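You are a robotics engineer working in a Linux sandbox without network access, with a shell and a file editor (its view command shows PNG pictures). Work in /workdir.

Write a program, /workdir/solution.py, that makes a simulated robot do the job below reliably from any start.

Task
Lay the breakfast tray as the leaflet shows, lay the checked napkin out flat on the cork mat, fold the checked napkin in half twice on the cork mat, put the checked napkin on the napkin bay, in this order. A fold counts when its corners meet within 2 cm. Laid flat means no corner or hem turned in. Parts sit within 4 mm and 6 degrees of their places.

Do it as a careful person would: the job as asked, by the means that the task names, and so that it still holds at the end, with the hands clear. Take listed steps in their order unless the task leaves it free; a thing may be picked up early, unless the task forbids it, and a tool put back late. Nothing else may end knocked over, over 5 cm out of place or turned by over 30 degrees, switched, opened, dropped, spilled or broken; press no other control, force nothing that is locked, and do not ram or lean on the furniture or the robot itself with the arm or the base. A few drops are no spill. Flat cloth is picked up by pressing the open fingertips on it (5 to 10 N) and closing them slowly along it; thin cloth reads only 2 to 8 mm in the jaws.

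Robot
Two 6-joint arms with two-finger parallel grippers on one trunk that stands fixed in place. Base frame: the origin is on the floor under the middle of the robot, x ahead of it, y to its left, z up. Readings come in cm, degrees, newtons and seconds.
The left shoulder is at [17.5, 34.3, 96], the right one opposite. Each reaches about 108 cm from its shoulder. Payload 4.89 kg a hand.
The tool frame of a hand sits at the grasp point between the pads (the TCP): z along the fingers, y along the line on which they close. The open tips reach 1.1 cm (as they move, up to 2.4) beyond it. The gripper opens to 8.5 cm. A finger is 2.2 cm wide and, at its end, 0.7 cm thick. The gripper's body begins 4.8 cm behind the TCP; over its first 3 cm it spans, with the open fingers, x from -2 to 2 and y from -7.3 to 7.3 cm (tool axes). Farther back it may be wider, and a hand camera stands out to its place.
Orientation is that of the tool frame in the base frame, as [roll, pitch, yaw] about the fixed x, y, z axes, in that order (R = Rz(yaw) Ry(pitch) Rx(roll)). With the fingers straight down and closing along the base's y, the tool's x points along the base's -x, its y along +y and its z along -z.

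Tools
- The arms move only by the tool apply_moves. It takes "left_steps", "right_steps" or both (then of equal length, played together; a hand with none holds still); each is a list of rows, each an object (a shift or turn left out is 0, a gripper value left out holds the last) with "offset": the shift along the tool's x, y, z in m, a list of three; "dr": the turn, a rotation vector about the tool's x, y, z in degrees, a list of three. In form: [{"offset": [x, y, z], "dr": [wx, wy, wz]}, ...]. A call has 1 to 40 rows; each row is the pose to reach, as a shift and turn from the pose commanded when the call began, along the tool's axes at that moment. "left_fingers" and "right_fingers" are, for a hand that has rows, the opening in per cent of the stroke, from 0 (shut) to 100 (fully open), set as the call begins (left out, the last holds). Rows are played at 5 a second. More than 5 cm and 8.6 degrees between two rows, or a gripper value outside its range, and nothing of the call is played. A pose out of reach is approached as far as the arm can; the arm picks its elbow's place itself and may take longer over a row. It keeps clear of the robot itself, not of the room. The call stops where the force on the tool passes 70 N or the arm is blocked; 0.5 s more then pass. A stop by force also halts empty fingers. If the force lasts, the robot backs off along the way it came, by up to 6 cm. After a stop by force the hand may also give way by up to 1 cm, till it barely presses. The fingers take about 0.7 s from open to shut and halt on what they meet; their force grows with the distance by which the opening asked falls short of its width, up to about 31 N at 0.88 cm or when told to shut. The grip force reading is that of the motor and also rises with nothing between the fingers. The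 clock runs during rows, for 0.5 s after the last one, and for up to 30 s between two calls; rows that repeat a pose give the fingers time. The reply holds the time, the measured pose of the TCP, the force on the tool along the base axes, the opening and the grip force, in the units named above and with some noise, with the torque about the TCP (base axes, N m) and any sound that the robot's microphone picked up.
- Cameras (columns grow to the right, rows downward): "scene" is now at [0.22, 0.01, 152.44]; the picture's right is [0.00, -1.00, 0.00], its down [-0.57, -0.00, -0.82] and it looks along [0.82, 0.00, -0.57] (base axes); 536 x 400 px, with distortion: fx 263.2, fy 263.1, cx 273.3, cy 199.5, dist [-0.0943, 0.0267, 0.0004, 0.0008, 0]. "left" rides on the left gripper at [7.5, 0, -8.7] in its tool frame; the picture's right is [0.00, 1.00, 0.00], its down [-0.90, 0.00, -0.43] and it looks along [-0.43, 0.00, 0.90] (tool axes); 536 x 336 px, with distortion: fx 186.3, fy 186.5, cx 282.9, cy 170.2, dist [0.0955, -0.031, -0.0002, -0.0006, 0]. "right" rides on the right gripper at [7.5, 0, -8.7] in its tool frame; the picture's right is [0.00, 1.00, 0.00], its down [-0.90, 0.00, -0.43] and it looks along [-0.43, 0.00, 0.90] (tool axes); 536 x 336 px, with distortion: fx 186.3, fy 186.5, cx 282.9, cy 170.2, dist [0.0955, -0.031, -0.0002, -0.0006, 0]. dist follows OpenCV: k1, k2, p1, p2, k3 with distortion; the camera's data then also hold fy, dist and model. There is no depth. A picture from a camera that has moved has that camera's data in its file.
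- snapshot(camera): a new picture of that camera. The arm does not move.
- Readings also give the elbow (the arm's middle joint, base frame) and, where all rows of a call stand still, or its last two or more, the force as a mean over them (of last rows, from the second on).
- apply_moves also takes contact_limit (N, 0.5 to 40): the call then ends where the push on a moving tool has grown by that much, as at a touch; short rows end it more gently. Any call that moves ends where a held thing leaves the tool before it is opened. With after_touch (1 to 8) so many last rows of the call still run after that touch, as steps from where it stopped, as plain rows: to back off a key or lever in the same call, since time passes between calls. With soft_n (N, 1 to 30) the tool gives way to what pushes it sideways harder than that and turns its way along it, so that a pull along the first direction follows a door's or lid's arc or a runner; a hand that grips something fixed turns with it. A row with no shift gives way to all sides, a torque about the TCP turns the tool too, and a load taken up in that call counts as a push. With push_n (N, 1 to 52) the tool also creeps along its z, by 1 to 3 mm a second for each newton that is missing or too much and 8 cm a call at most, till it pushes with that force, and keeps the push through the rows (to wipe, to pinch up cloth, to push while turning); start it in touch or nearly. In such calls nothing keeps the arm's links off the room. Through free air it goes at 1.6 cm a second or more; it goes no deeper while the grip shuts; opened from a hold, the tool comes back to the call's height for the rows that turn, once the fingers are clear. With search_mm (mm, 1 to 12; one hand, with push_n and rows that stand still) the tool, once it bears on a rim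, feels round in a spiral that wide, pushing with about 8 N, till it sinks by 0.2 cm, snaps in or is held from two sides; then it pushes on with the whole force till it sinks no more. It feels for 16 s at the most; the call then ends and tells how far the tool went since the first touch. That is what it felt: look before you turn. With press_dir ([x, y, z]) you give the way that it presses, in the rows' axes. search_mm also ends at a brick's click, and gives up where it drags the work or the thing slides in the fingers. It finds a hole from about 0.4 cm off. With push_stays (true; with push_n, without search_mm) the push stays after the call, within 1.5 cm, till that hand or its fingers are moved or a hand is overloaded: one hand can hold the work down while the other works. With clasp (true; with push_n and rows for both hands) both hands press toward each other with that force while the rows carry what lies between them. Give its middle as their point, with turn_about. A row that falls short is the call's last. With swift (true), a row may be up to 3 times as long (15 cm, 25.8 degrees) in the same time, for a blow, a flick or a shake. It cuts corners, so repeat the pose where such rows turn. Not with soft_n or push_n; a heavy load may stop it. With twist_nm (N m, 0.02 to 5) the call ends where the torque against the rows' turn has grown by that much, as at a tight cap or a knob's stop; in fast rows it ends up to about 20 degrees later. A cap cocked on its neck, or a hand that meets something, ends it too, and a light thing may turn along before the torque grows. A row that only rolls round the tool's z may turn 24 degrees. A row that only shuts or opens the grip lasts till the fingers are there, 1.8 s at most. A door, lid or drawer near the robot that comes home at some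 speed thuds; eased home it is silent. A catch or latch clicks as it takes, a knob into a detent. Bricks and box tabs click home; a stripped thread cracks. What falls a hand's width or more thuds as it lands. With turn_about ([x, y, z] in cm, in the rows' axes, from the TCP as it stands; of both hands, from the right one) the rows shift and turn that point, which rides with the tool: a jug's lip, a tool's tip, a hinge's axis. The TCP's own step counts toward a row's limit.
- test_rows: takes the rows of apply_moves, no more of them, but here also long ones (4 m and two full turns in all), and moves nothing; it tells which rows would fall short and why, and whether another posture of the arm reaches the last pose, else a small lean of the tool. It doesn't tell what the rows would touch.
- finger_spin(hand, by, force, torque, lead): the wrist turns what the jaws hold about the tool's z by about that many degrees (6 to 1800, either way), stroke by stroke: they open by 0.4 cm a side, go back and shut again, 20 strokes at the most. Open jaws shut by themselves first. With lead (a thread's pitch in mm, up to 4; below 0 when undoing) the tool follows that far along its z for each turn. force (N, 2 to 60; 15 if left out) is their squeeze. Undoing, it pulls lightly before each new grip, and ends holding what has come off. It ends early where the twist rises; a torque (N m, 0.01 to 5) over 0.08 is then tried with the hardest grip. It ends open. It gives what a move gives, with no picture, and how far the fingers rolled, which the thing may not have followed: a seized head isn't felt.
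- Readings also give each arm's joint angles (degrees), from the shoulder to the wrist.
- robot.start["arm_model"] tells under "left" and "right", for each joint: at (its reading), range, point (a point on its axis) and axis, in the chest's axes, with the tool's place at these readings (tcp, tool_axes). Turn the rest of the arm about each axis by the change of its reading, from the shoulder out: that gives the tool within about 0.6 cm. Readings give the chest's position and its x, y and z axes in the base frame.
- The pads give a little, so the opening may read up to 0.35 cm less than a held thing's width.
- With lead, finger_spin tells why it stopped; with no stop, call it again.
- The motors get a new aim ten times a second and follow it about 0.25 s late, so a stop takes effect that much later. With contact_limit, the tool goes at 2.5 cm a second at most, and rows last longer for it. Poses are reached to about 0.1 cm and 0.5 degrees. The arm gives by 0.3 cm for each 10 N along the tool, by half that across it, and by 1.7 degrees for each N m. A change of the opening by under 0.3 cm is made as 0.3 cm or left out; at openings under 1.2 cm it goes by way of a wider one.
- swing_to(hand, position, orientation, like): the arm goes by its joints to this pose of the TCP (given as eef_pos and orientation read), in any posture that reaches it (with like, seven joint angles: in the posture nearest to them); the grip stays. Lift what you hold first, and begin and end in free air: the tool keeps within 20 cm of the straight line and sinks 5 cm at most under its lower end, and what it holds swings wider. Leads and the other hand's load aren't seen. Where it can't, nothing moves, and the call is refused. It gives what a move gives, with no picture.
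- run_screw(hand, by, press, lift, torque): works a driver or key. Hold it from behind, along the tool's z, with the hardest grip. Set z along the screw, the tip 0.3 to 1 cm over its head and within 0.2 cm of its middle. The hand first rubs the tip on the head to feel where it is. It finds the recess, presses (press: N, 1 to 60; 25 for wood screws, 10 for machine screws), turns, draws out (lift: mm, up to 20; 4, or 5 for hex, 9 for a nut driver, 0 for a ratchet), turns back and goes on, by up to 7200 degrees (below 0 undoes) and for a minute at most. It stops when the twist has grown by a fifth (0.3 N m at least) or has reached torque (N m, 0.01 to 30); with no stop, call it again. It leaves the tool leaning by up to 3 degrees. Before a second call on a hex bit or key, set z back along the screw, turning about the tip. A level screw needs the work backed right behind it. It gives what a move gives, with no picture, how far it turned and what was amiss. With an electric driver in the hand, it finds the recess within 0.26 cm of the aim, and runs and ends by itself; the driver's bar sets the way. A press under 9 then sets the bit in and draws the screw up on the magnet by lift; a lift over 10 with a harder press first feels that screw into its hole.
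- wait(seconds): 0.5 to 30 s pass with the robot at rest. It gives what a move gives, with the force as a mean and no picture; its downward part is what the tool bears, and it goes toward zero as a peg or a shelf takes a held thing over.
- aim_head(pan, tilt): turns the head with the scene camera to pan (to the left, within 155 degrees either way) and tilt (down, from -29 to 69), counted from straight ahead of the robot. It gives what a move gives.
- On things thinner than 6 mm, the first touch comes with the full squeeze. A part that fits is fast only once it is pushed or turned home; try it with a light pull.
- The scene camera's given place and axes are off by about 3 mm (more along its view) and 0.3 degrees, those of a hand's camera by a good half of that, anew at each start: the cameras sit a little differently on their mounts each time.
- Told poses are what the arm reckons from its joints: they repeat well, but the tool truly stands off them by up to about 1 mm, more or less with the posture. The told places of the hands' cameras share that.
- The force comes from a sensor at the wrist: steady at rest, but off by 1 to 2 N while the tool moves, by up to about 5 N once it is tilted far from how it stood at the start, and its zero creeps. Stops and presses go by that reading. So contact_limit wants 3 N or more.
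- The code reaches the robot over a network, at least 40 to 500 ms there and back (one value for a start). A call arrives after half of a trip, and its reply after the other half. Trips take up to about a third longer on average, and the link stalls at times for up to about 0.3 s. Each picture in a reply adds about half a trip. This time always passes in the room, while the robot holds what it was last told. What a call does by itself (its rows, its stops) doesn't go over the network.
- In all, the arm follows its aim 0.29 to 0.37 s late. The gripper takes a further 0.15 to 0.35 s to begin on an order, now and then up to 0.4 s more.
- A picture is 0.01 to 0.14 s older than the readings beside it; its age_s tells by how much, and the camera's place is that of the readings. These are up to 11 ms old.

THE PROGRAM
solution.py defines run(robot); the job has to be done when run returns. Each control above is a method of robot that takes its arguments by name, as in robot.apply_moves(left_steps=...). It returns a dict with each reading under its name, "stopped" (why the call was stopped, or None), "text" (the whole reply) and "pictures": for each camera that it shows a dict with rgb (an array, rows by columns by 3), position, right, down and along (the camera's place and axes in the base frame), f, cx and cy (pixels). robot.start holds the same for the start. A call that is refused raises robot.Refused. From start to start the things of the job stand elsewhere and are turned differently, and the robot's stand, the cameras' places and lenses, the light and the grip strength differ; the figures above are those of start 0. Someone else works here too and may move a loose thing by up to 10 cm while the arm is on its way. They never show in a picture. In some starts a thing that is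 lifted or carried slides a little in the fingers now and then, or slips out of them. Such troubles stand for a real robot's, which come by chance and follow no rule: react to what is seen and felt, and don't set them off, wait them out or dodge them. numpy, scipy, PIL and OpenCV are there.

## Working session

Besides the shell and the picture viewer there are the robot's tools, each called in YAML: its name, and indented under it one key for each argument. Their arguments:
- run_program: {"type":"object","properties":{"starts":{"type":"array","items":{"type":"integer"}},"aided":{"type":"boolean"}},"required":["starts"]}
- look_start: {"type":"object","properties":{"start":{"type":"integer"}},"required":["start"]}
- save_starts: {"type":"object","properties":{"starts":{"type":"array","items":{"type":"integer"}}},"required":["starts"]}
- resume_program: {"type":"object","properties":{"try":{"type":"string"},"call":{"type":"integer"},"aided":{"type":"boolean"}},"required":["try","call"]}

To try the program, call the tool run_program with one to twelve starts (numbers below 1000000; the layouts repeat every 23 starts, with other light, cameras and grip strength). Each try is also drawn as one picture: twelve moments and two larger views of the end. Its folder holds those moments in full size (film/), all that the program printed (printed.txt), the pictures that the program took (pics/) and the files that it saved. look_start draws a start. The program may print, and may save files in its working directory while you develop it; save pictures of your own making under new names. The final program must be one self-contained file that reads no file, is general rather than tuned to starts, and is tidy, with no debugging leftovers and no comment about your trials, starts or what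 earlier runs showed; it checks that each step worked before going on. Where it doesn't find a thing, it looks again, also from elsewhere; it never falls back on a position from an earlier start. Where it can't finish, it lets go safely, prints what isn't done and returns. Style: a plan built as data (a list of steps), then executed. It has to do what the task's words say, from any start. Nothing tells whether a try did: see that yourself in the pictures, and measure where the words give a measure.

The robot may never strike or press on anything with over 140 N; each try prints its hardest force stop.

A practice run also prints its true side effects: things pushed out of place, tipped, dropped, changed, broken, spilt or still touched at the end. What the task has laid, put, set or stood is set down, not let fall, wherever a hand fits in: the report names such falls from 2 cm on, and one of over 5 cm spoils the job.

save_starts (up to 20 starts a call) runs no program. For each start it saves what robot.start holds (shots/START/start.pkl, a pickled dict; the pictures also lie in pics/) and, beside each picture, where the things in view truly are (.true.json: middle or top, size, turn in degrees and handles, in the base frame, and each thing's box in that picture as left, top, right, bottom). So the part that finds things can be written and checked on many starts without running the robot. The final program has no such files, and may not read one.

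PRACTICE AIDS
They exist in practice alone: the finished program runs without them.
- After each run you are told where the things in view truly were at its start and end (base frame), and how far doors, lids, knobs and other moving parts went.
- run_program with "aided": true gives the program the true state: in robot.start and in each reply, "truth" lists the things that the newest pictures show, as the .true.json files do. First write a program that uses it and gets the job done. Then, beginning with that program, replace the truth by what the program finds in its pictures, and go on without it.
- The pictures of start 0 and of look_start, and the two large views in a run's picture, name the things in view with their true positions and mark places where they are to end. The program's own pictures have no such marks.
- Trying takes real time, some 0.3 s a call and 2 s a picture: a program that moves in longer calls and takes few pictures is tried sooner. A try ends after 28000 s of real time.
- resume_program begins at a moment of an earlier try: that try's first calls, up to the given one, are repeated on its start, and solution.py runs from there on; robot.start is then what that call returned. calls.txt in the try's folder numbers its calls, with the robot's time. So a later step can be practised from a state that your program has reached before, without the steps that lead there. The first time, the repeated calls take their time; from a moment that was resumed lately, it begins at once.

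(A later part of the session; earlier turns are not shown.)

run_program:
  starts: [0,18,26,29,100,101,102,103,104,105,106,107]
  aided: true

```text
start 0: the program ran to its end; ended at 250 s after 119 calls; force stops 0; side effects: none; picture: runs/048_start0/film.png
truly, at the start (base frame, cm): juice glass middle [98.5, 51.9, 78.2], turned -1.0 degrees; salt shaker middle [93.3, 45.5, 77.6], turned -1.0 degrees; marmalade pot middle [88.0, 52.3, 76.6], turned -1.0 degrees; egg cup middle [79.9, 51.8, 76.3], turned 94.0 degrees; marmalade pot lid middle [84.5, 45.3, 75.9], turned 177.0 degrees; boiled egg middle [70.9, 47.0, 77.5], turned -1.0 degrees; checked napkin middle [82.2, -10.0, 76.2], its own corners [[75.4, -9.8, 74.1], [85.2, -18.0, 74.3], [80.0, -14.5, 78.3], [72.6, -2.9, 74.1]], 19% lying open; cork mat top [85.0, -7.0, 74.0], turned -90.0 degrees; napkin bay top [76.6, 27.5, 74.6], turned -90.0 degrees
truly, at the end (base frame, cm): juice glass middle [99.2, 32.3, 78.4], turned -13.0 degrees; salt shaker middle [99.6, 22.3, 77.8], turned -16.0 degrees; marmalade pot middle [91.0, 22.5, 76.8], turned -31.0 degrees; egg cup middle [90.7, 32.6, 76.5], turned 75.0 degrees; marmalade pot lid middle [91.1, 22.5, 79.8], turned 158.0 degrees; boiled egg middle [90.7, 32.6, 79.9], turned -12.0 degrees; checked napkin middle [82.2, -10.0, 76.2], its own corners [[75.4, -9.8, 74.1], [85.2, -18.0, 74.3], [80.0, -14.5, 78.3], [72.6, -2.9, 74.1]], 19% lying open; napkin bay top [76.6, 27.5, 74.6], turned -90.0 degrees; breakfast tray middle [85.0, 27.5, 74.9], turned -90.0 degrees; breakfast leaflet middle [118.5, 25.2, 87.3], turned -91.0 degrees; crockery tray middle [84.9, 49.7, 75.0], turned -91.0 degrees

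start 18: the program ran to its end; ended at 867 s after 365 calls; force stops 0; side effects: none; picture: runs/048_start18/film.png
truly, at the start (base frame, cm): juice glass middle [98.9, 60.7, 78.2], turned 2.0 degrees; salt shaker middle [94.2, 54.0, 77.6], turned 2.0 degrees; marmalade pot middle [88.4, 60.4, 76.6], turned 2.0 degrees; egg cup middle [78.2, 60.3, 76.3], turned 2.0 degrees; marmalade pot lid middle [83.2, 54.3, 75.8], turned 2.0 degrees; boiled egg middle [71.7, 54.0, 77.5], turned 2.0 degrees; checked napkin middle [82.7, 4.1, 75.8], its own corners [[78.1, 8.1, 74.3], [84.1, -4.2, 74.3], [79.5, 1.4, 78.1], [77.2, 15.2, 74.1]], 19% lying open; napkin bay top [76.6, 37.5, 74.6], turned -90.0 degrees; crockery tray middle [85.5, 57.6, 75.0], turned -88.0 degrees
truly, at the end (base frame, cm): juice glass middle [99.1, 42.6, 78.4], turned -9.0 degrees; salt shaker middle [99.4, 32.5, 77.8], turned -12.0 degrees; marmalade pot middle [90.8, 32.8, 76.8], turned -24.0 degrees; egg cup middle [90.4, 42.9, 76.8], turned 14.0 degrees; marmalade pot lid middle [90.8, 32.7, 80.2], turned -15.0 degrees; boiled egg middle [90.6, 42.4, 80.2], turned -6.0 degrees; checked napkin middle [82.7, 4.1, 75.8], its own corners [[78.1, 8.1, 74.3], [84.1, -4.2, 74.3], [79.5, 1.4, 78.1], [77.2, 15.2, 74.1]], 19% lying open; cork mat top [85.0, 3.0, 74.0], turned -90.0 degrees; napkin bay top [76.4, 38.1, 74.6], turned -91.0 degrees; breakfast tray middle [84.8, 38.0, 74.9], turned -91.0 degrees; crockery tray middle [85.5, 57.6, 75.0], turned -87.0 degrees; breakfast leaflet middle [120.2, 35.3, 87.3], turned -94.0 degrees
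stopped in row 5 (left hand): the held thing left the tool; the commanded pose is now the measured one
the egg cup does not sit in its place
  ret = _var(a, axis=axis, dtype=dtype, out=out, ddof=ddof,
  arrmean = um.true_divide(arrmean, div, out=arrmean,
  ret = ret.dtype.type(ret / rcount)
the egg cup does not sit in its place
the egg cup does not sit in its place
the boiled egg does not sit in its place
the boiled egg does not sit in its place
the boiled egg does not sit in its place
the boiled egg does not sit in its place

start 26: the program ran to its end; ended at 244 s after 119 calls; force stops 0; side effects: none; picture: runs/048_start26/film.png
truly, at the start (base frame, cm): juice glass middle [98.2, 40.7, 78.2], turned -2.0 degrees; salt shaker middle [93.0, 34.4, 77.6], turned -2.0 degrees; marmalade pot middle [87.7, 41.2, 76.6], turned -2.0 degrees; egg cup middle [80.7, 43.5, 76.3], turned 34.0 degrees; marmalade pot lid middle [82.0, 35.5, 75.8], turned -2.0 degrees; boiled egg middle [70.5, 36.1, 77.5], turned -2.0 degrees; checked napkin middle [89.6, -21.3, 76.0], its own corners [[84.6, -18.4, 74.1], [87.0, -31.7, 74.3], [88.9, -22.5, 81.1], [93.2, -10.5, 74.1]], 19% lying open; cork mat top [85.0, -17.0, 74.0], turned -90.0 degrees; napkin bay top [76.6, 17.5, 74.6], turned -90.0 degrees
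truly, at the end (base frame, cm): juice glass middle [99.2, 22.3, 78.4], turned -13.0 degrees; salt shaker middle [99.5, 12.3, 77.8], turned -25.0 degrees; marmalade pot middle [91.0, 12.4, 76.8], turned -21.0 degrees; egg cup middle [90.7, 22.4, 76.5], turned 20.0 degrees; marmalade pot lid middle [91.0, 12.4, 79.8], turned -16.0 degrees; boiled egg middle [90.7, 22.4, 79.7], turned -9.0 degrees; checked napkin middle [89.6, -21.3, 76.0], its own corners [[84.6, -18.4, 74.1], [87.0, -31.7, 74.3], [88.9, -22.5, 81.1], [93.2, -10.5, 74.1]], 19% lying open; cork mat top [85.0, -17.0, 74.0], turned -90.0 degrees; napkin bay top [76.6, 17.5, 74.6], turned -90.0 degrees; breakfast tray middle [85.0, 17.5, 74.9], turned -90.0 degrees; crockery tray middle [84.6, 38.6, 75.0], turned -92.0 degrees; breakfast leaflet middle [122.8, 17.1, 87.3], turned -74.0 degrees

start 29: the program ran to its end; ended at 188 s after 98 calls; force stops 0; side effects: none; picture: runs/048_start29/film.png
truly, at the start (base frame, cm): juice glass middle [102.6, 48.8, 78.2], turned 6.0 degrees; salt shaker middle [98.3, 41.8, 77.6], turned 6.0 degrees; marmalade pot middle [92.1, 47.9, 76.6], turned 6.0 degrees; egg cup middle [82.0, 47.1, 76.3], turned 6.0 degrees; marmalade pot lid middle [87.3, 41.4, 75.8], turned 6.0 degrees; boiled egg middle [75.8, 40.4, 77.5], turned 6.0 degrees; checked napkin middle [87.2, -10.1, 75.9], its own corners [[80.8, -7.4, 74.1], [88.0, -18.9, 74.3], [84.6, -14.7, 78.1], [81.0, 1.2, 74.1]], 20% lying open; napkin bay top [81.6, 22.5, 74.6], turned -90.0 degrees
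truly, at the end (base frame, cm): juice glass middle [104.2, 27.3, 78.4], turned -6.0 degrees; salt shaker middle [104.5, 17.4, 77.8], turned -8.0 degrees; marmalade pot middle [96.1, 17.5, 76.8], turned -13.0 degrees; egg cup middle [95.6, 27.5, 76.5], turned -7.0 degrees; marmalade pot lid middle [96.2, 17.5, 79.8], turned -9.0 degrees; boiled egg middle [95.6, 27.5, 79.9], turned -2.0 degrees; checked napkin middle [87.2, -10.1, 75.9], its own corners [[80.8, -7.4, 74.1], [88.0, -18.9, 74.3], [84.6, -14.7, 78.1], [81.0, 1.2, 74.1]], 20% lying open; napkin bay top [81.6, 22.5, 74.6], turned -90.0 degrees; breakfast tray middle [90.0, 22.5, 74.9], turned -90.0 degrees; breakfast leaflet middle [124.4, 9.8, 87.3], turned -98.0 degrees; crockery tray middle [89.4, 44.9, 75.0], turned -84.0 degrees
w_pose("left", np.r_[target[:2], WELL_TOP], distance, yaw))
    ~~~~~~~~~~~^^^^^^^^^^^^^^^^^^^^^^^^^^^^^^^^^^^^^^^^^^^^^^^^^^^^^^^^^^^^^^^
  File "solution.py", line 788, in travel
    self.body.move({"left": q}, {"left": STROKE}, rest=2)
    ~~~~~~~~~~~~~~^^^^^^^^^^^^^^^^^^^^^^^^^^^^^^^^^^^^^^^
  File "solution.py", line 257, in move
    raise Trouble(stop)
<run_path>.Trouble: the arm fell short

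start 100: the program ran to its end; ended at 311 s after 131 calls; force stops 0; side effects: none; picture: runs/048_start100/film.png
truly, at the start (base frame, cm): juice glass middle [98.4, 44.1, 78.2], turned -2.0 degrees; salt shaker middle [93.2, 37.8, 77.6], turned -2.0 degrees; marmalade pot middle [87.9, 44.7, 76.6], turned -2.0 degrees; egg cup middle [77.7, 45.3, 76.3], turned -2.0 degrees; marmalade pot lid middle [77.6, 38.3, 75.8], turned -101.0 degrees; boiled egg middle [70.8, 39.5, 77.5], turned -2.0 degrees; checked napkin middle [91.2, -9.9, 76.0], its own corners [[84.8, -6.7, 74.1], [91.5, -18.5, 74.2], [102.7, -15.4, 74.1], [87.1, 2.2, 74.1]], 26% lying open; cork mat top [85.0, -12.0, 74.0], turned -90.0 degrees; napkin bay top [76.6, 22.5, 74.6], turned -90.0 degrees; breakfast tray middle [85.0, 22.5, 74.9], turned -90.0 degrees; crockery tray middle [84.8, 42.1, 75.0], turned -92.0 degrees
truly, at the end (base frame, cm): juice glass middle [99.3, 27.4, 78.4], turned -12.0 degrees; salt shaker middle [99.6, 17.3, 77.8], turned -24.0 degrees; marmalade pot middle [91.1, 17.5, 76.8], turned -20.0 degrees; egg cup middle [90.7, 27.5, 76.5], turned -64.0 degrees; marmalade pot lid middle [91.2, 17.5, 79.8], turned -114.0 degrees; checked napkin middle [91.2, -9.9, 76.0], its own corners [[84.8, -6.7, 74.1], [91.5, -18.5, 74.2], [102.7, -15.4, 74.1], [87.1, 2.2, 74.1]], 26% lying open; cork mat top [85.0, -12.0, 74.0], turned -90.0 degrees; napkin bay top [76.6, 22.5, 74.6], turned -90.0 degrees; breakfast tray middle [85.0, 22.5, 74.9], turned -90.0 degrees; breakfast leaflet middle [118.7, 26.7, 87.3], turned -83.0 degrees; crockery tray middle [84.8, 42.1, 75.0], turned -92.0 degrees
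test drop
  ret = _var(a, axis=axis, dtype=dtype, out=out, ddof=ddof,
  arrmean = um.true_divide(arrmean, div, out=arrmean,
  ret = ret.dtype.type(ret / rcount)
the boiled egg is out of reach
the boiled egg is out of reach
the boiled egg is out of reach

start 101: the program ran to its end; ended at 322 s after 139 calls; force stops 0; side effects: none; picture: runs/048_start101/film.png
truly, at the start (base frame, cm): juice glass middle [97.6, 51.4, 78.2], turned -13.0 degrees; salt shaker middle [91.2, 46.2, 77.6], turned -13.0 degrees; marmalade pot middle [87.4, 54.0, 76.6], turned -13.0 degrees; egg cup middle [79.3, 56.4, 76.3], turned -4.0 degrees; marmalade pot lid middle [80.7, 49.5, 75.8], turned -13.0 degrees; boiled egg middle [69.6, 52.4, 77.5], turned -13.0 degrees; checked napkin middle [83.7, 0.1, 76.0], its own corners [[78.2, 2.0, 74.1], [83.0, -9.4, 74.3], [80.9, -2.1, 79.2], [81.6, 12.4, 74.1]], 18% lying open; cork mat top [85.0, -7.0, 74.0], turned -90.0 degrees; napkin bay top [76.6, 27.5, 74.6], turned -90.0 degrees; breakfast tray middle [85.0, 27.5, 74.9], turned -90.0 degrees; crockery tray middle [83.9, 52.1, 75.0], turned -103.0 degrees
truly, at the end (base frame, cm): juice glass middle [99.2, 32.2, 78.4], turned -25.0 degrees; salt shaker middle [99.6, 22.3, 77.8], turned -26.0 degrees; marmalade pot middle [91.0, 22.4, 76.8], turned -35.0 degrees; egg cup middle [90.7, 32.6, 76.5], turned -15.0 degrees; marmalade pot lid middle [91.0, 22.4, 79.8], turned -32.0 degrees; boiled egg middle [91.2, 32.5, 79.7], turned -124.0 degrees; checked napkin middle [83.7, 0.1, 76.0], its own corners [[78.2, 2.0, 74.1], [83.0, -9.4, 74.3], [80.9, -2.1, 79.2], [81.6, 12.4, 74.1]], 18% lying open; cork mat top [85.0, -7.0, 74.0], turned -90.0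 degrees; napkin bay top [76.6, 27.5, 74.6], turned -90.0 degrees; breakfast tray middle [85.0, 27.5, 74.9], turned -90.0 degrees; breakfast leaflet middle [120.3, 15.8, 87.3], turned -87.0 degrees; crockery tray middle [83.9, 52.1, 75.0], turned -103.0 degrees
the fingers met something on the way to the egg cup
test drop
  ret = _var(a, axis=axis, dtype=dtype, out=out, ddof=ddof,
  arrmean = um.true_divide(arrmean, div, out=arrmean,
  ret = ret.dtype.type(ret / rcount)

start 102: the program ran to its end; ended at 324 s after 160 calls; force stops 0; side effects: none; picture: runs/048_start102/film.png
truly, at the start (base frame, cm): juice glass middle [97.9, 51.8, 78.2], turned -2.0 degrees; salt shaker middle [92.7, 45.5, 77.6], turned -2.0 degrees; marmalade pot middle [87.4, 52.3, 76.6], turned -2.0 degrees; egg cup middle [79.7, 54.7, 76.3], turned -128.0 degrees; marmalade pot lid middle [81.7, 46.6, 75.8], turned -2.0 degrees; boiled egg middle [70.2, 47.2, 77.5], turned -2.0 degrees; checked napkin middle [81.5, -1.9, 76.1], its own corners [[76.6, 2.0, 74.1], [81.9, -10.4, 74.2], [79.0, -3.0, 79.6], [78.6, 9.5, 74.1]], 17% lying open; napkin bay top [76.6, 27.5, 74.6], turned -90.0 degrees
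truly, at the end (base frame, cm): juice glass middle [99.4, 32.5, 78.4], turned -8.0 degrees; salt shaker middle [99.7, 22.2, 77.8], turned -19.0 degrees; marmalade pot middle [91.1, 22.5, 76.8], turned -24.0 degrees; egg cup middle [90.8, 32.6, 76.5], turned -147.0 degrees; marmalade pot lid middle [91.2, 22.5, 79.8], turned -21.0 degrees; boiled egg middle [90.8, 32.6, 79.9], turned -16.0 degrees; checked napkin middle [81.5, -1.9, 76.1], its own corners [[76.6, 2.0, 74.1], [81.9, -10.4, 74.2], [79.0, -3.0, 79.6], [78.6, 9.5, 74.1]], 17% lying open; napkin bay top [76.7, 27.7, 74.6], turned -91.0 degrees; breakfast tray middle [85.1, 27.6, 74.9], turned -91.0 degrees; breakfast leaflet middle [120.1, 31.0, 87.3], turned -98.0 degrees; crockery tray middle [84.5, 48.7, 75.0], turned -95.0 degrees
test drop
stopped in row 9 (left hand): the held thing left the tool; the commanded pose is now the measured one

start 103: the program ran to its end; ended at 741 s after 316 calls; force stops 0; side effects: none; picture: runs/048_start103/film.png
truly, at the start (base frame, cm): juice glass middle [97.5, 46.0, 78.2], turned 0.0 degrees; salt shaker middle [92.5, 39.5, 77.6], turned 0.0 degrees; marmalade pot middle [87.0, 46.2, 76.6], turned 0.0 degrees; egg cup middle [76.8, 46.5, 76.3], turned 0.0 degrees; marmalade pot lid middle [84.6, 39.7, 75.8], turned -177.0 degrees; boiled egg middle [70.0, 40.5, 77.5], turned 0.0 degrees; checked napkin middle [89.7, -10.0, 76.1], its own corners [[84.1, -10.3, 74.1], [93.7, -17.2, 74.3], [87.4, -14.0, 78.7], [81.4, -1.3, 74.1]], 17% lying open; cork mat top [85.0, -12.0, 74.0], turned -90.0 degrees; napkin bay top [76.6, 22.5, 74.6], turned -90.0 degrees
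truly, at the end (base frame, cm): juice glass middle [99.4, 27.2, 78.4], turned -60.0 degrees; salt shaker middle [99.6, 17.0, 77.8], turned -14.0 degrees; marmalade pot middle [91.0, 17.2, 76.8], turned -46.0 degrees; egg cup middle [90.6, 27.2, 76.5], turned -28.0 degrees; marmalade pot lid middle [91.1, 17.3, 79.8], turned 172.0 degrees; boiled egg middle [90.6, 27.2, 79.9], turned -9.0 degrees; checked napkin middle [89.7, -10.0, 76.1], its own corners [[84.1, -10.3, 74.1], [93.7, -17.2, 74.3], [87.4, -14.0, 78.7], [81.4, -1.3, 74.1]], 17% lying open; cork mat top [85.0, -12.0, 74.0], turned -90.0 degrees; napkin bay top [76.6, 22.5, 74.6], turned -90.0 degrees; breakfast tray middle [85.0, 22.4, 74.9], turned -90.0 degrees; breakfast leaflet middle [122.2, 21.1, 87.3], turned -99.0 degrees; crockery tray middle [84.0, 43.5, 75.0], turned -90.0 degrees
test drop
the marmalade pot does not sit in its place
the egg cup does not sit in its place
  ret = _var(a, axis=axis, dtype=dtype, out=out, ddof=ddof,
  arrmean = um.true_divide(arrmean, div, out=arrmean,
  ret = ret.dtype.type(ret / rcount)
the marmalade pot lid does not sit in its place
the fingers met something on the way to the marmalade pot lid
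the fingers met something on the way to the marmalade pot lid
the fingers met something on the way to the marmalade pot lid

start 104: the program ran to its end; ended at 531 s after 254 calls; force stops 0; side effects: none; picture: runs/048_start104/film.png
truly, at the start (base frame, cm): juice glass middle [98.3, 46.6, 78.2], turned -2.0 degrees; salt shaker middle [93.0, 40.4, 77.6], turned -2.0 degrees; marmalade pot middle [87.8, 47.3, 76.6], turned -2.0 degrees; egg cup middle [77.7, 48.0, 76.3], turned -2.0 degrees; marmalade pot lid middle [82.1, 41.6, 75.8], turned -2.0 degrees; boiled egg middle [70.6, 42.3, 77.5], turned -2.0 degrees; checked napkin middle [85.2, -8.5, 76.1], its own corners [[79.6, -5.0, 74.1], [85.5, -16.5, 74.1], [85.2, -8.3, 79.8], [81.5, 2.7, 74.1]], 18% lying open; cork mat top [85.0, -12.0, 74.0], turned -90.0 degrees; napkin bay top [76.6, 22.5, 74.6], turned -90.0 degrees
truly, at the end (base frame, cm): juice glass middle [99.9, 27.0, 78.4], turned -12.0 degrees; salt shaker middle [100.1, 17.0, 77.8], turned -16.0 degrees; marmalade pot middle [91.5, 17.4, 76.8], turned -31.0 degrees; egg cup middle [91.4, 27.3, 76.5], turned -7.0 degrees; marmalade pot lid middle [91.6, 17.3, 79.8], turned -18.0 degrees; boiled egg middle [91.4, 27.3, 79.9], turned -12.0 degrees; checked napkin middle [85.2, -8.5, 76.1], its own corners [[79.6, -5.0, 74.1], [85.5, -16.5, 74.1], [85.2, -8.3, 79.8], [81.5, 2.7, 74.1]], 18% lying open; cork mat top [85.0, -12.0, 74.0], turned -90.0 degrees; napkin bay top [77.2, 22.6, 74.6], turned -91.0 degrees; breakfast tray middle [85.6, 22.4, 74.9], turned -91.0 degrees; breakfast leaflet middle [118.9, 13.6, 87.3], turned -97.0 degrees; crockery tray middle [84.7, 44.7, 75.0], turned -92.0 degrees
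the juice glass does not sit in its place
test drop
the boiled egg does not sit in its place
  ret = _var(a, axis=axis, dtype=dtype, out=out, ddof=ddof,
  arrmean = um.true_divide(arrmean, div, out=arrmean,
  ret = ret.dtype.type(ret / rcount)
the boiled egg does not sit in its place

start 105: the program ran to its end; ended at 252 s after 120 calls; force stops 0; side effects: none; picture: runs/048_start105/film.png
truly, at the start (base frame, cm): juice glass middle [98.3, 56.1, 78.2], turned 1.0 degrees; salt shaker middle [93.4, 49.5, 77.6], turned 1.0 degrees; marmalade pot middle [87.8, 56.1, 76.6], turned 1.0 degrees; egg cup middle [77.6, 56.3, 76.3], turned 1.0 degrees; marmalade pot lid middle [80.9, 48.6, 75.9], turned -132.0 degrees; boiled egg middle [70.9, 50.2, 77.5], turned 1.0 degrees; checked napkin middle [82.4, 3.3, 76.3], its own corners [[77.6, 3.1, 74.4], [86.3, -5.2, 74.3], [80.0, 0.6, 78.4], [76.8, 12.9, 74.1]], 16% lying open; cork mat top [85.0, -2.0, 74.0], turned -90.0 degrees; napkin bay top [76.6, 32.5, 74.6], turned -90.0 degrees
truly, at the end (base frame, cm): juice glass middle [99.3, 37.5, 78.4], turned -11.0 degrees; salt shaker middle [99.6, 27.4, 77.8], turned -14.0 degrees; marmalade pot middle [91.0, 27.6, 76.8], turned -19.0 degrees; egg cup middle [90.7, 37.5, 76.5], turned -14.0 degrees; marmalade pot lid middle [91.0, 27.6, 79.8], turned -138.0 degrees; boiled egg middle [90.6, 37.5, 79.9], turned -9.0 degrees; checked napkin middle [82.4, 3.3, 76.3], its own corners [[77.6, 3.1, 74.4], [86.3, -5.2, 74.3], [80.0, 0.6, 78.4], [76.8, 12.9, 74.1]], 16% lying open; cork mat top [85.0, -2.0, 74.0], turned -90.0 degrees; napkin bay top [76.6, 32.8, 74.6], turned -90.0 degrees; breakfast tray middle [85.0, 32.7, 74.9],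 turned -90.0 degrees; breakfast leaflet middle [119.6, 36.5, 87.3], turned -97.0 degrees; crockery tray middle [84.9, 53.3, 75.0], turned -89.0 degrees
test drop
  ret = _var(a, axis=axis, dtype=dtype, out=out, ddof=ddof,
  arrmean = um.true_divide(arrmean, div, out=arrmean,
  ret = ret.dtype.type(ret / rcount)

start 106: the program ran to its end; ended at 247 s after 123 calls; force stops 0; side effects: none; picture: runs/048_start106/film.png
truly, at the start (base frame, cm): juice glass middle [97.5, 51.4, 78.2], turned -3.0 degrees; salt shaker middle [92.1, 45.2, 77.6], turned -3.0 degrees; marmalade pot middle [87.0, 52.2, 76.6], turned -3.0 degrees; egg cup middle [76.8, 53.0, 76.3], turned -3.0 degrees; marmalade pot lid middle [79.2, 46.3, 75.8], turned -17.0 degrees; boiled egg middle [69.7, 47.4, 77.5], turned -3.0 degrees; checked napkin middle [80.5, -8.6, 75.9], its own corners [[73.4, -9.7, 74.1], [84.7, -15.5, 74.2], [92.5, -10.3, 74.1], [70.7, -0.6, 74.1]], 26% lying open; cork mat top [85.0, -7.0, 74.0], turned -90.0 degrees; napkin bay top [76.6, 27.5, 74.6], turned -90.0 degrees
truly, at the end (base frame, cm): juice glass middle [99.3, 32.3, 78.4], turned -15.0 degrees; salt shaker middle [99.6, 22.3, 77.8], turned -17.0 degrees; marmalade pot middle [91.0, 22.5, 76.8], turned -23.0 degrees; egg cup middle [90.6, 32.6, 76.5], turned -54.0 degrees; marmalade pot lid middle [91.0, 22.4, 79.8], turned -33.0 degrees; boiled egg middle [90.6, 32.6, 79.9], turned -14.0 degrees; checked napkin middle [80.5, -8.6, 75.9], its own corners [[73.4, -9.7, 74.1], [84.7, -15.5, 74.2], [92.5, -10.3, 74.1], [70.7, -0.6, 74.1]], 26% lying open; cork mat top [85.0, -7.0, 74.0], turned -90.0 degrees; napkin bay top [76.6, 27.5, 74.6], turned -90.0 degrees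; breakfast tray middle [85.0, 27.5, 74.9], turned -90.0 degrees; breakfast leaflet middle [120.8, 18.5, 87.3], turned -104.0 degrees; crockery tray middle [83.9, 49.6, 75.0], turned -93.0 degrees
test drop

start 107: the program ran to its end; ended at 244 s after 115 calls; force stops 0; side effects: none; picture: runs/048_start107/film.png
truly, at the start (base frame, cm): juice glass middle [103.3, 46.8, 78.2], turned -6.0 degrees; salt shaker middle [97.7, 40.8, 77.6], turned -6.0 degrees; marmalade pot middle [92.9, 48.1, 76.6], turned -6.0 degrees; egg cup middle [86.2, 50.8, 76.3], turned -64.0 degrees; marmalade pot lid middle [86.8, 42.7, 75.8], turned -6.0 degrees; boiled egg middle [75.4, 44.1, 77.5], turned -6.0 degrees; checked napkin middle [84.9, -15.3, 75.9], its own corners [[78.8, -13.3, 74.1], [86.0, -24.9, 74.3], [79.8, -18.8, 78.5], [82.1, -2.4, 74.1]], 19% lying open; cork mat top [90.0, -12.0, 74.0], turned -90.0 degrees; napkin bay top [81.6, 22.5, 74.6], turned -90.0 degrees
truly, at the end (base frame, cm): juice glass middle [104.2, 27.3, 78.4], turned -17.0 degrees; salt shaker middle [104.5, 17.3, 77.8], turned -19.0 degrees; marmalade pot middle [96.0, 17.6, 76.8], turned -25.0 degrees; egg cup middle [95.7, 27.5, 76.5], turned -69.0 degrees; marmalade pot lid middle [96.0, 17.6, 79.8], turned -22.0 degrees; boiled egg middle [95.7, 27.5, 79.9], turned -17.0 degrees; checked napkin middle [84.9, -15.3, 75.9], its own corners [[78.8, -13.3, 74.1], [86.0, -24.9, 74.3], [79.8, -18.8, 78.5], [82.1, -2.4, 74.1]], 19% lying open; cork mat top [90.0, -12.0, 74.0], turned -90.0 degrees; napkin bay top [81.6, 22.5, 74.6], turned -90.0 degrees; breakfast tray middle [90.0, 22.5, 74.9], turned -90.0 degrees; breakfast leaflet middle [124.8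, 22.4, 87.3], turned -101.0 degrees; crockery tray middle [89.6, 45.7, 75.0], turned -96.0 degrees
test drop
  ret = _var(a, axis=axis, dtype=dtype, out=out, ddof=ddof,
  arrmean = um.true_divide(arrmean, div, out=arrmean,
  ret = ret.dtype.type(ret / rcount)
```

```bash
cd /workdir/dev; f(){ grep -E "$2" ../runs/048_start$1/log.txt | sed -E 's/ \[\[.*//; s/ F\[[^]]*\]//; s/, /,/g; s/marmalade //; s/juice //; s/boiled //; s/ shaker//' | cut -c1-170; }; for s in 18 103; do echo == $s; f $s 'touched|searched|TROUBLE|stance|sits|mount|boards|gripped|FINAL'; done
```

```text
== 18
[9.0 c5] boards [85.0,37.5,0.0] [85.0,3.0,0.0]
[22.2 c13] mount [0.05,-0.06,0.07] [-0.05,-0.04,-0.01] 12 rms 0.02 tray [84.93,37.5,-0.04]
[38.4 c21] gripped: l [93.9,53.9,80.3,7.6,11.7,1.6] g2.61/19.5
[48.8 c24] touched 0.00: l [99.2,32.3,80.5,-5.8,11.8,-1.1] g2.61/19.8
[54.5 c28]   sits salt 0.62 [0.14,-0.02,0.0,0.0,0.0] [99.6,32.3,77.8] 0
[65.5 c34] gripped: l [98.8,60.6,81.4,11.2,12.1,2.5] g5.54/19.8
[75.9 c37] touched -0.01: l [99.2,42.2,81.6,0.1,11.8,0.2] g5.54/20.0
[81.1 c41]   sits glass 0.51 [-0.1,-0.06,0.0,0.0,0.0] [99.2,42.3,78.4] 0
[93.3 c47] gripped: l [88.3,60.3,78.6,12.4,0.2,-0.1] g4.72/19.9
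[95.0 c48] TROUBLE stopped in row 5 (left hand): the held thing left the tool; the commanded pose is now the measured one
[101.4 c52] boards [84.68,37.5,-0.04] [85.0,3.0]
[114.8 c60] mount [0.02,-0.05,0.08] [-0.06,-0.1,-0.01] 6 rms 0.02 tray [84.95,37.5,-0.12]
[129.9 c68]   stance pot 0.64 [88.38,60.42,74.25,0.0,0.0] 0.65 [88.83,60.7,74.34,4.23,-6.9] [88.4,60.4,76.6] 0
[147.4 c74] gripped: l [88.4,60.4,78.4,12.6,-0.2,-0.4] g4.64/19.5
[158.1 c77] touched -0.15: l [91.0,32.5,78.6,-6.5,0.0,0.1] g4.64/19.8
[163.1 c81]   sits pot 0.7 [0.06,-0.08,0.0,0.0,0.0] [91.0,32.4,76.8] 0
[175.7 c87] gripped: l [78.1,60.2,78.8,4.0,0.2,0.1] g4.64/20.2
[185.6 c90] touched 0.41: l [90.6,42.5,79.4,0.4,-0.2,0.1] g4.68/19.8
[203.0 c91] searched 0.09: l [90.1,42.6,79.1,1.0,0.0,-0.2] g4.64/20.3
[208.4 c94]   sits egg cup 0 [0.0,0.0,0.0,0.0,0.0] [90.3,42.5,76.5] 0
[218.5 c100]   stance egg cup 0.72 [90.25,42.49,74.65,0.0,0.0] 0.72 [90.25,42.49,74.64,0.11,-0.0] [90.3,42.5,76.5] 0
[218.5 c100] TROUBLE the egg cup does not sit in its place
[229.4 c103] boards [84.45,37.5,-0.12] [85.0,3.0]
[242.6 c111] mount [0.02,-0.05,0.08] [-0.06,-0.1,-0.01] 0 rms nan tray [84.95,37.5,-0.12]
[257.8 c119]   stance egg cup 0.72 [90.25,42.48,74.63,0.0,0.0] 0.72 [90.38,42.51,74.62,0.46,-1.98] [90.3,42.5,76.5] 0
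[275.4 c125] gripped: l [90.2,42.5,78.9,0.1,0.1,0.3] g4.64/19.7
[285.2 c128] touched 0.66: l [90.6,42.5,79.5,0.1,0.1,-0.2] g4.64/19.7
[302.7 c129] searched 0.10: l [90.6,42.0,79.0,0.5,0.5,0.6] g4.64/19.4
[308.3 c132]   sits egg cup 0 [0.0,0.0,0.0,0.0,0.0] [91.3,42.2,76.9] 13
[318.4 c138]   stance egg cup 0.72 [90.94,42.16,74.8,0.0,0.0] 0.72 [91.59,42.15,74.93,-0.1,-10.62] [91.3,42.2,76.9] 13
[318.4 c138] TROUBLE the egg cup does not sit in its place
[328.6 c141] boards [85.45,37.49,-1.12] [85.0,3.0]
[341.9 c149] mount [0.02,-0.05,0.08] [-0.06,-0.1,-0.01] 0 rms nan tray [84.95,37.5,-0.12]
[357.4 c157]   stance egg cup 0.72 [90.97,42.17,74.81,0.0,0.0] 0.72 [91.63,42.18,74.92,0.29,-10.96] [91.3,42.2,76.9] 13
[375.7 c163] gripped: l [91.0,42.0,79.2,0.0,-0.2,-0.3] g4.64/19.8
[385.3 c166] touched 0.78: l [90.5,42.5,79.8,0.4,0.1,0.0] g4.64/19.5
[398.6 c167] searched 0.06: l [90.4,42.2,79.1,1.5,0.2,0.3] g4.64/19.9
[403.6 c170]   sits egg cup 0 [0.0,0.0,0.0,0.0,0.0] [90.4,41.9,76.8] 11
[413.8 c176]   stance egg cup 0.7 [90.55,41.6,74.66,0.0,0.0] 0.72 [90.14,42.23,75.05,9.94,6.47] [90.4,41.9,76.8] 11
[413.8 c176] TROUBLE the egg cup does not sit in its place
[424.1 c179] boards [84.45,37.25,-0.12] [85.0,3.0]
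[437.6 c187] mount [0.02,-0.05,0.08] [-0.06,-0.1,-0.01] 0 rms nan tray [84.95,37.5,-0.12]
[453.2 c195]   stance egg cup 0.7 [90.55,41.62,74.73,0.0,0.0] 0.72 [90.18,42.25,75.03,10.45,6.02] [90.4,41.9,76.8] 11
[471.2 c201] gripped: l [90.6,41.6,79.1,-0.4,-0.0,-0.2] g4.64/20.1
[480.9 c204] touched 0.54: l [90.7,42.5,79.5,0.5,-0.0,0.2] g4.64/20.2
[491.6 c205] searched -0.07: l [90.7,42.7,78.9,1.1,0.1,0.4] g4.56/18.4
[496.5 c208]   sits egg cup 0 [0.0,0.0,0.0,0.0,0.0] [90.4,43.2,77.0] 17
[506.7 c214]   stance egg cup 0.7 [90.43,42.62,74.72,0.0,0.0] 0.72 [90.36,43.65,75.15,17.12,0.85] [90.4,43.2,77.0] 17
[523.8 c220] gripped: l [83.1,54.2,78.5,9.0,0.1,0.2] g1.56/19.9
[533.0 c223] touched 0.64: l [91.1,32.4,83.1,-6.6,0.1,-0.1] g1.56/20.0
[550.5 c224] searched 0.22: l [90.8,32.6,82.7,-6.6,0.1,-0.4] g1.56/19.5
[556.4 c227]   sits pot lid 0 [0.0,0.0,0.0,0.0,0.0] [90.8,32.7,80.2] 9
[566.5 c233]   stance pot lid 0.56 [90.84,32.57,78.67,0.0,0.0] 0.57 [90.8,32.54,78.74,-3.76,4.03] [90.8,32.7,80.2] 9
[581.6 c239] gripped: l [71.6,53.9,78.6,10.2,-0.2,-0.0] g4.25/19.6
[591.8 c242] touched 0.60: l [90.4,42.6,81.6,0.6,0.2,0.0] g4.25/19.8
[597.1 c245]   sits egg 0 [0.0,0.0,0.0,0.0,0.0] [90.5,42.3,80.3] 1
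[607.5 c251]   stance egg 0.6 [90.42,42.23,77.52,0.0,0.0] 0.62 [91.12,41.25,81.69,-120.27,-82.22] [90.5,42.3,80.3] 1
[607.5 c251] TROUBLE the egg does not sit in its place
[615.9 c254] boards [84.45,38.0,-0.12] [85.0,3.0]
[615.9 c254] mount [0.02,-0.05,0.08] [-0.06,-0.1,-0.01] 0 rms nan tray [84.45,38.0,-0.12]
[630.9 c262]   stance egg 0.62 [90.44,42.23,77.53,0.0,0.0] 0.64 [90.75,41.07,81.64,-140.71,-37.61] [90.5,42.3,80.3] 1
[644.6 c268] gripped: l [90.3,42.3,81.4,0.1,0.1,0.3] g4.25/19.5
[654.3 c271] touched 0.75: l [90.0,43.0,81.8,0.6,0.1,-0.2] g4.25/20.0
[659.3 c274]   sits egg 0 [0.0,0.0,0.0,0.0,0.0] [90.5,42.3,80.2] 8
[669.6 c280]   stance egg 0.59 [90.33,42.37,78.0,0.0,0.0] 0.61 [90.65,41.71,77.9,-15.43,-7.14] [90.5,42.3,80.2] 8
[669.6 c280] TROUBLE the egg does not sit in its place
[677.7 c283] boards [84.7,38.0,-0.12] [85.0,3.0]
[677.7 c283] mount [0.02,-0.05,0.08] [-0.06,-0.1,-0.01] 0 rms nan tray [84.45,38.0,-0.12]
[696.5 c291]   stance egg 0.61 [90.42,42.24,77.7,0.0,0.0] 0.63 [89.97,42.53,82.19,84.39,143.07] [90.5,42.3,80.2] 8
[710.8 c297] gripped: l [90.3,42.2,81.5,-0.2,-0.1,0.4] g4.25/19.5
[720.4 c300] touched 0.83: l [90.2,42.9,81.7,0.8,-0.1,-0.1] g4.25/19.7
[725.6 c303]   sits egg 0 [0.0,0.0,0.0,0.0,0.0] [90.5,42.4,80.2] 10
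[736.1 c309]   stance egg 0.6 [90.35,42.37,77.96,0.0,0.0] 0.62 [90.66,41.8,77.88,-13.26,-6.96] [90.5,42.4,80.2] 10
[736.1 c309] TROUBLE the egg does not sit in its place
[744.3 c312] boards [84.45,38.0,-0.12] [85.0,3.0]
[744.3 c312] mount [0.02,-0.05,0.08] [-0.06,-0.1,-0.01] 0 rms nan tray [84.45,38.0,-0.12]
[762.1 c320]   stance egg 0.6 [90.41,42.27,77.79,0.0,0.0] 0.63 [90.28,41.76,77.49,-12.49,3.08] [90.5,42.4,80.2] 10
[775.9 c326] gripped: l [90.2,42.3,81.6,-0.0,-0.1,0.1] g4.25/19.3
[785.2 c329] touched 0.94: l [90.2,43.0,81.9,0.5,-0.1,0.1] g4.25/19.3
[790.3 c332]   sits egg 0 [0.0,0.0,0.0,0.0,0.0] [90.6,42.4,80.2] 11
[800.9 c338]   stance egg 0.61 [90.5,42.45,78.02,0.0,0.0] 0.62 [90.83,42.08,78.02,-8.74,-7.73] [90.6,42.4,80.2] 11
[800.9 c338] TROUBLE the egg does not sit in its place
[809.0 c341] FINAL salt [99.4,32.5,77.8] 0
[809.0 c341] FINAL glass [99.1,42.6,78.4] 0
[809.0 c341] FINAL egg cup [90.4,42.9,76.8] 11
[809.0 c341] FINAL pot [90.8,32.8,76.8] 0
[809.0 c341] FINAL egg [90.6,42.4,80.2] 11
[809.0 c341] FINAL pot lid [90.8,32.7,80.2] 9
[820.2 c347]   stance salt 0.6 [99.35,32.45,74.71,0.0,0.0] 0.6 [99.34,32.47,74.71,0.34,0.39] [99.4,32.5,77.8] 0
[834.8 c353]   stance glass 0.49 [98.94,42.49,74.64,0.0,0.0] 0.5 [98.98,42.45,74.63,-0.29,-0.38] [99.1,42.6,78.4] 0
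[851.0 c359]   stance egg 0.61 [90.52,42.4,77.91,0.0,0.0] 0.62 [90.75,42.1,77.91,-7.0,-5.47] [90.6,42.4,80.2] 11
[866.2 c365]   stance pot lid 0.56 [90.84,32.57,78.7,0.0,0.0] 0.57 [90.84,32.52,78.76,-7.79,-2.46] [90.8,32.7,80.2] 9
== 103
[8.4 c5] boards [85.0,22.25,0.0] [85.25,-12.25,0.0]
[21.0 c13] mount [-0.0,0.1,0.31] [-0.16,0.05,-0.0] 13 rms 0.02 tray [84.91,22.49,0.23]
[35.2 c21] gripped: l [92.1,39.5,80.4,-1.6,15.8,-0.3] g2.6/20.8
[45.5 c24] touched -0.02: l [99.2,17.4,80.5,-14.6,15.3,-4.2] g2.6/20.7
[51.0 c28]   sits salt 0.59 [0.1,-0.06,0.0,0.0,0.0] [99.6,17.3,77.8] 0
[61.4 c34] gripped: l [97.4,46.0,81.4,2.4,12.0,0.6] g5.44/20.6
[66.8 c36] TROUBLE test drop
[73.1 c40] boards [84.91,22.49,0.23] [85.25,-12.25]
[85.7 c48] mount [-0.0,0.1,0.33] [-0.21,0.01,-0.02] 10 rms 0.01 tray [84.92,22.51,0.16]
[100.0 c56]   stance glass 0.42 [98.3,39.1,74.7,0.0,0.0] 0.55 [98.25,37.84,74.98,-12.92,-0.52] [98.3,38.6,78.6] 15
[114.7 c62] gripped: l [98.2,39.4,81.8,58.2,7.0,-2.8] g5.52/20.5
[124.4 c65] touched 0.54: l [99.2,27.3,82.1,-9.0,11.7,-1.6] g5.52/20.4
[141.8 c66] searched -0.33: l [99.2,27.4,81.3,-7.4,12.3,-1.8] g5.44/18.8
[147.5 c69]   sits glass 0 [0.0,0.0,0.0,0.0,0.0] [99.1,27.4,78.4] 0
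[157.5 c75]   stance glass 0.53 [99.03,27.36,74.54,0.0,0.0] 0.53 [99.08,27.31,74.55,-0.53,-0.47] [99.1,27.4,78.4] 0
[172.6 c81] gripped: l [86.8,46.2,78.6,32.8,0.1,-0.0] g4.8/20.4
[182.1 c84] touched 0.61: l [91.0,17.5,79.4,-16.0,-0.2,0.1] g4.8/20.5
[199.5 c85] searched -0.12: l [91.1,17.2,78.6,-15.0,0.5,1.0] g4.8/20.6
[205.5 c88]   sits pot 0 [0.0,0.0,0.0,0.0,0.0] [91.2,17.2,76.8] 0
[215.1 c94]   stance pot 0.71 [91.24,17.18,74.54,0.0,0.0] 0.71 [91.26,17.2,74.55,0.35,-0.52] [91.2,17.2,76.8] 0
[215.1 c94] TROUBLE the pot does not sit in its place
[223.5 c97] boards [85.17,22.51,0.16] [85.25,-12.25]
[236.0 c105] mount [0.04,0.07,0.4] [-0.21,-0.04,-0.01] 4 rms 0.03 tray [85.17,22.28,-0.04]
[250.8 c113]   stance pot 0.71 [91.21,17.14,74.44,0.0,0.0] 0.72 [91.23,17.19,74.42,0.78,-0.33] [91.2,17.2,76.8] 0
[266.5 c119] gripped: l [91.2,17.2,78.7,-16.3,0.0,0.1] g4.8/20.9
[276.8 c122] touched -0.17: l [91.2,17.3,78.7,-16.3,0.0,-0.3] g4.8/20.6
[281.6 c126]   sits pot 0.74 [-0.02,0.0,0.0,0.0,0.0] [91.3,17.2,76.8] 0
[293.3 c132] gripped: l [76.6,46.5,78.7,4.0,-0.0,0.3] g4.64/20.6
[302.8 c135] touched 0.60: l [90.8,27.2,79.5,-10.0,-0.2,0.1] g4.64/20.6
[310.0 c136] searched 0.07: l [90.6,27.2,79.0,-9.3,0.1,-0.2] g4.64/20.7
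[315.0 c139]   sits egg cup 0 [0.0,0.0,0.0,0.0,0.0] [91.0,27.0,76.5] 0
[324.6 c145]   stance egg cup 0.72 [90.97,26.97,74.38,0.0,0.0] 0.72 [91.17,26.9,74.35,-0.99,-3.03] [91.0,27.0,76.5] 0
[324.6 c145] TROUBLE the egg cup does not sit in its place
[334.8 c148] boards [85.17,22.28,-0.04] [85.25,-12.25]
[347.3 c156] mount [0.04,0.07,0.4] [-0.21,-0.04,-0.01] 0 rms nan tray [85.17,22.28,-0.04]
[361.6 c164]   stance egg cup 0.72 [90.97,26.96,74.36,0.0,0.0] 0.72 [91.15,26.89,74.33,-1.04,-2.95] [91.0,27.0,76.5] 0
[378.6 c170] gripped: l [90.9,27.0,78.7,-10.1,0.1,0.1] g4.6/21.3
[388.3 c173] touched 0.38: l [90.8,27.3,79.4,-9.6,-0.2,-0.1] g4.6/20.8
[405.7 c174] searched -0.19: l [91.2,26.9,78.8,-9.0,0.7,0.3] g4.48/19.3
[411.0 c177]   sits egg cup 0 [0.0,0.0,0.0,0.0,0.0] [90.6,27.2,76.5] 0
[420.6 c183]   stance egg cup 0.73 [90.49,27.21,74.41,0.0,0.0] 0.73 [90.68,27.21,74.37,0.06,-3.1] [90.6,27.2,76.5] 0
[437.5 c189] gripped: l [84.5,39.7,78.5,-1.5,0.1,-0.1] g1.56/20.8
[446.5 c192] touched 0.59: l [91.2,17.2,83.1,-16.3,0.1,0.2] g1.56/20.6
[459.1 c193] searched -0.08: l [90.8,17.3,82.4,-16.4,-0.2,-0.5] g1.56/20.7
[464.4 c196]   sits pot lid 0 [0.0,0.0,0.0,0.0,0.0] [91.0,17.2,79.8] 0
[474.0 c202]   stance pot lid 0.38 [90.97,17.26,74.99,0.0,0.0] 0.44 [91.3,17.28,75.47,-41.43,-78.98] [91.0,17.2,79.8] 0
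[474.0 c202] TROUBLE the pot lid does not sit in its place
[481.7 c205] boards [84.93,22.53,-0.04] [85.25,-12.25]
[481.7 c205] mount [0.04,0.07,0.4] [-0.21,-0.04,-0.01] 0 rms nan tray [85.17,22.28,-0.04]
[511.9 c219]   stance pot lid 0.36 [90.99,17.25,74.97,0.0,0.0] 0.41 [91.37,17.4,74.22,-32.62,-88.48] [91.0,17.2,79.8] 0
[531.6 c227]   stance pot lid 0.33 [91.11,17.57,74.85,0.0,0.0] 0.38 [90.92,17.23,74.85,-66.5,11.92] [91.0,17.2,79.8] 0
[544.9 c231] TROUBLE the fingers met something on the way to the pot lid
[551.9 c235] boards [84.93,22.53,-0.04] [85.25,-12.25]
[551.9 c235] mount [0.04,0.07,0.4] [-0.21,-0.04,-0.01] 0 rms nan tray [85.17,22.28,-0.04]
[583.9 c249]   stance pot lid 0.37 [91.01,17.25,74.96,0.0,0.0] 0.42 [91.35,17.4,74.75,-36.64,-88.61] [91.0,17.2,79.8] 0
[598.5 c253] TROUBLE the fingers met something on the way to the pot lid
[604.3 c257] boards [84.93,22.53,-0.04] [85.25,-12.25]
[604.3 c257] mount [0.04,0.07,0.4] [-0.21,-0.04,-0.01] 0 rms nan tray [85.17,22.28,-0.04]
[636.0 c271]   stance pot lid 0.37 [90.91,17.42,75.33,0.0,0.0] 0.48 [91.23,17.16,74.38,-34.18,-83.39] [91.0,17.2,79.8] 0
[655.2 c279]   stance pot lid 0.36 [90.92,17.34,74.17,0.0,0.0] 0.38 [90.73,17.05,75.21,-81.27,27.8] [91.0,17.2,79.8] 0
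[674.5 c287]   stance pot lid 0.37 [90.83,17.39,74.11,0.0,0.0] 0.43 [91.15,17.17,75.44,-51.97,-75.82] [91.0,17.2,79.8] 0
[694.6 c295]   stance pot lid 0.36 [91.1,17.31,74.29,0.0,0.0] 0.47 [91.24,17.07,74.72,-35.37,-84.8] [91.0,17.2,79.8] 0
[708.5 c299] TROUBLE the fingers met something on the way to the pot lid
[723.5 c307] gripped: l [69.8,40.5,78.4,-1.2,0.1,0.1] g4.24/20.4
[733.6 c310] touched 0.00: l [90.5,27.2,80.8,-10.0,-0.1,0.1] g4.24/20.6
[738.4 c314]   sits egg 0.61 [-0.0,0.04,0.0,0.0,0.0] [90.6,27.2,79.9] 1
[740.5 c316] FINAL salt [99.6,17.0,77.8] 0
[740.5 c316] FINAL glass [99.4,27.2,78.4] 0
[740.5 c316] FINAL egg cup [90.6,27.2,76.5] 0
[740.5 c316] FINAL pot [91.0,17.2,76.8] 0
[740.5 c316] FINAL egg [90.6,27.2,79.9] 1
[740.5 c316] FINAL pot lid [91.1,17.3,79.8] 0
```

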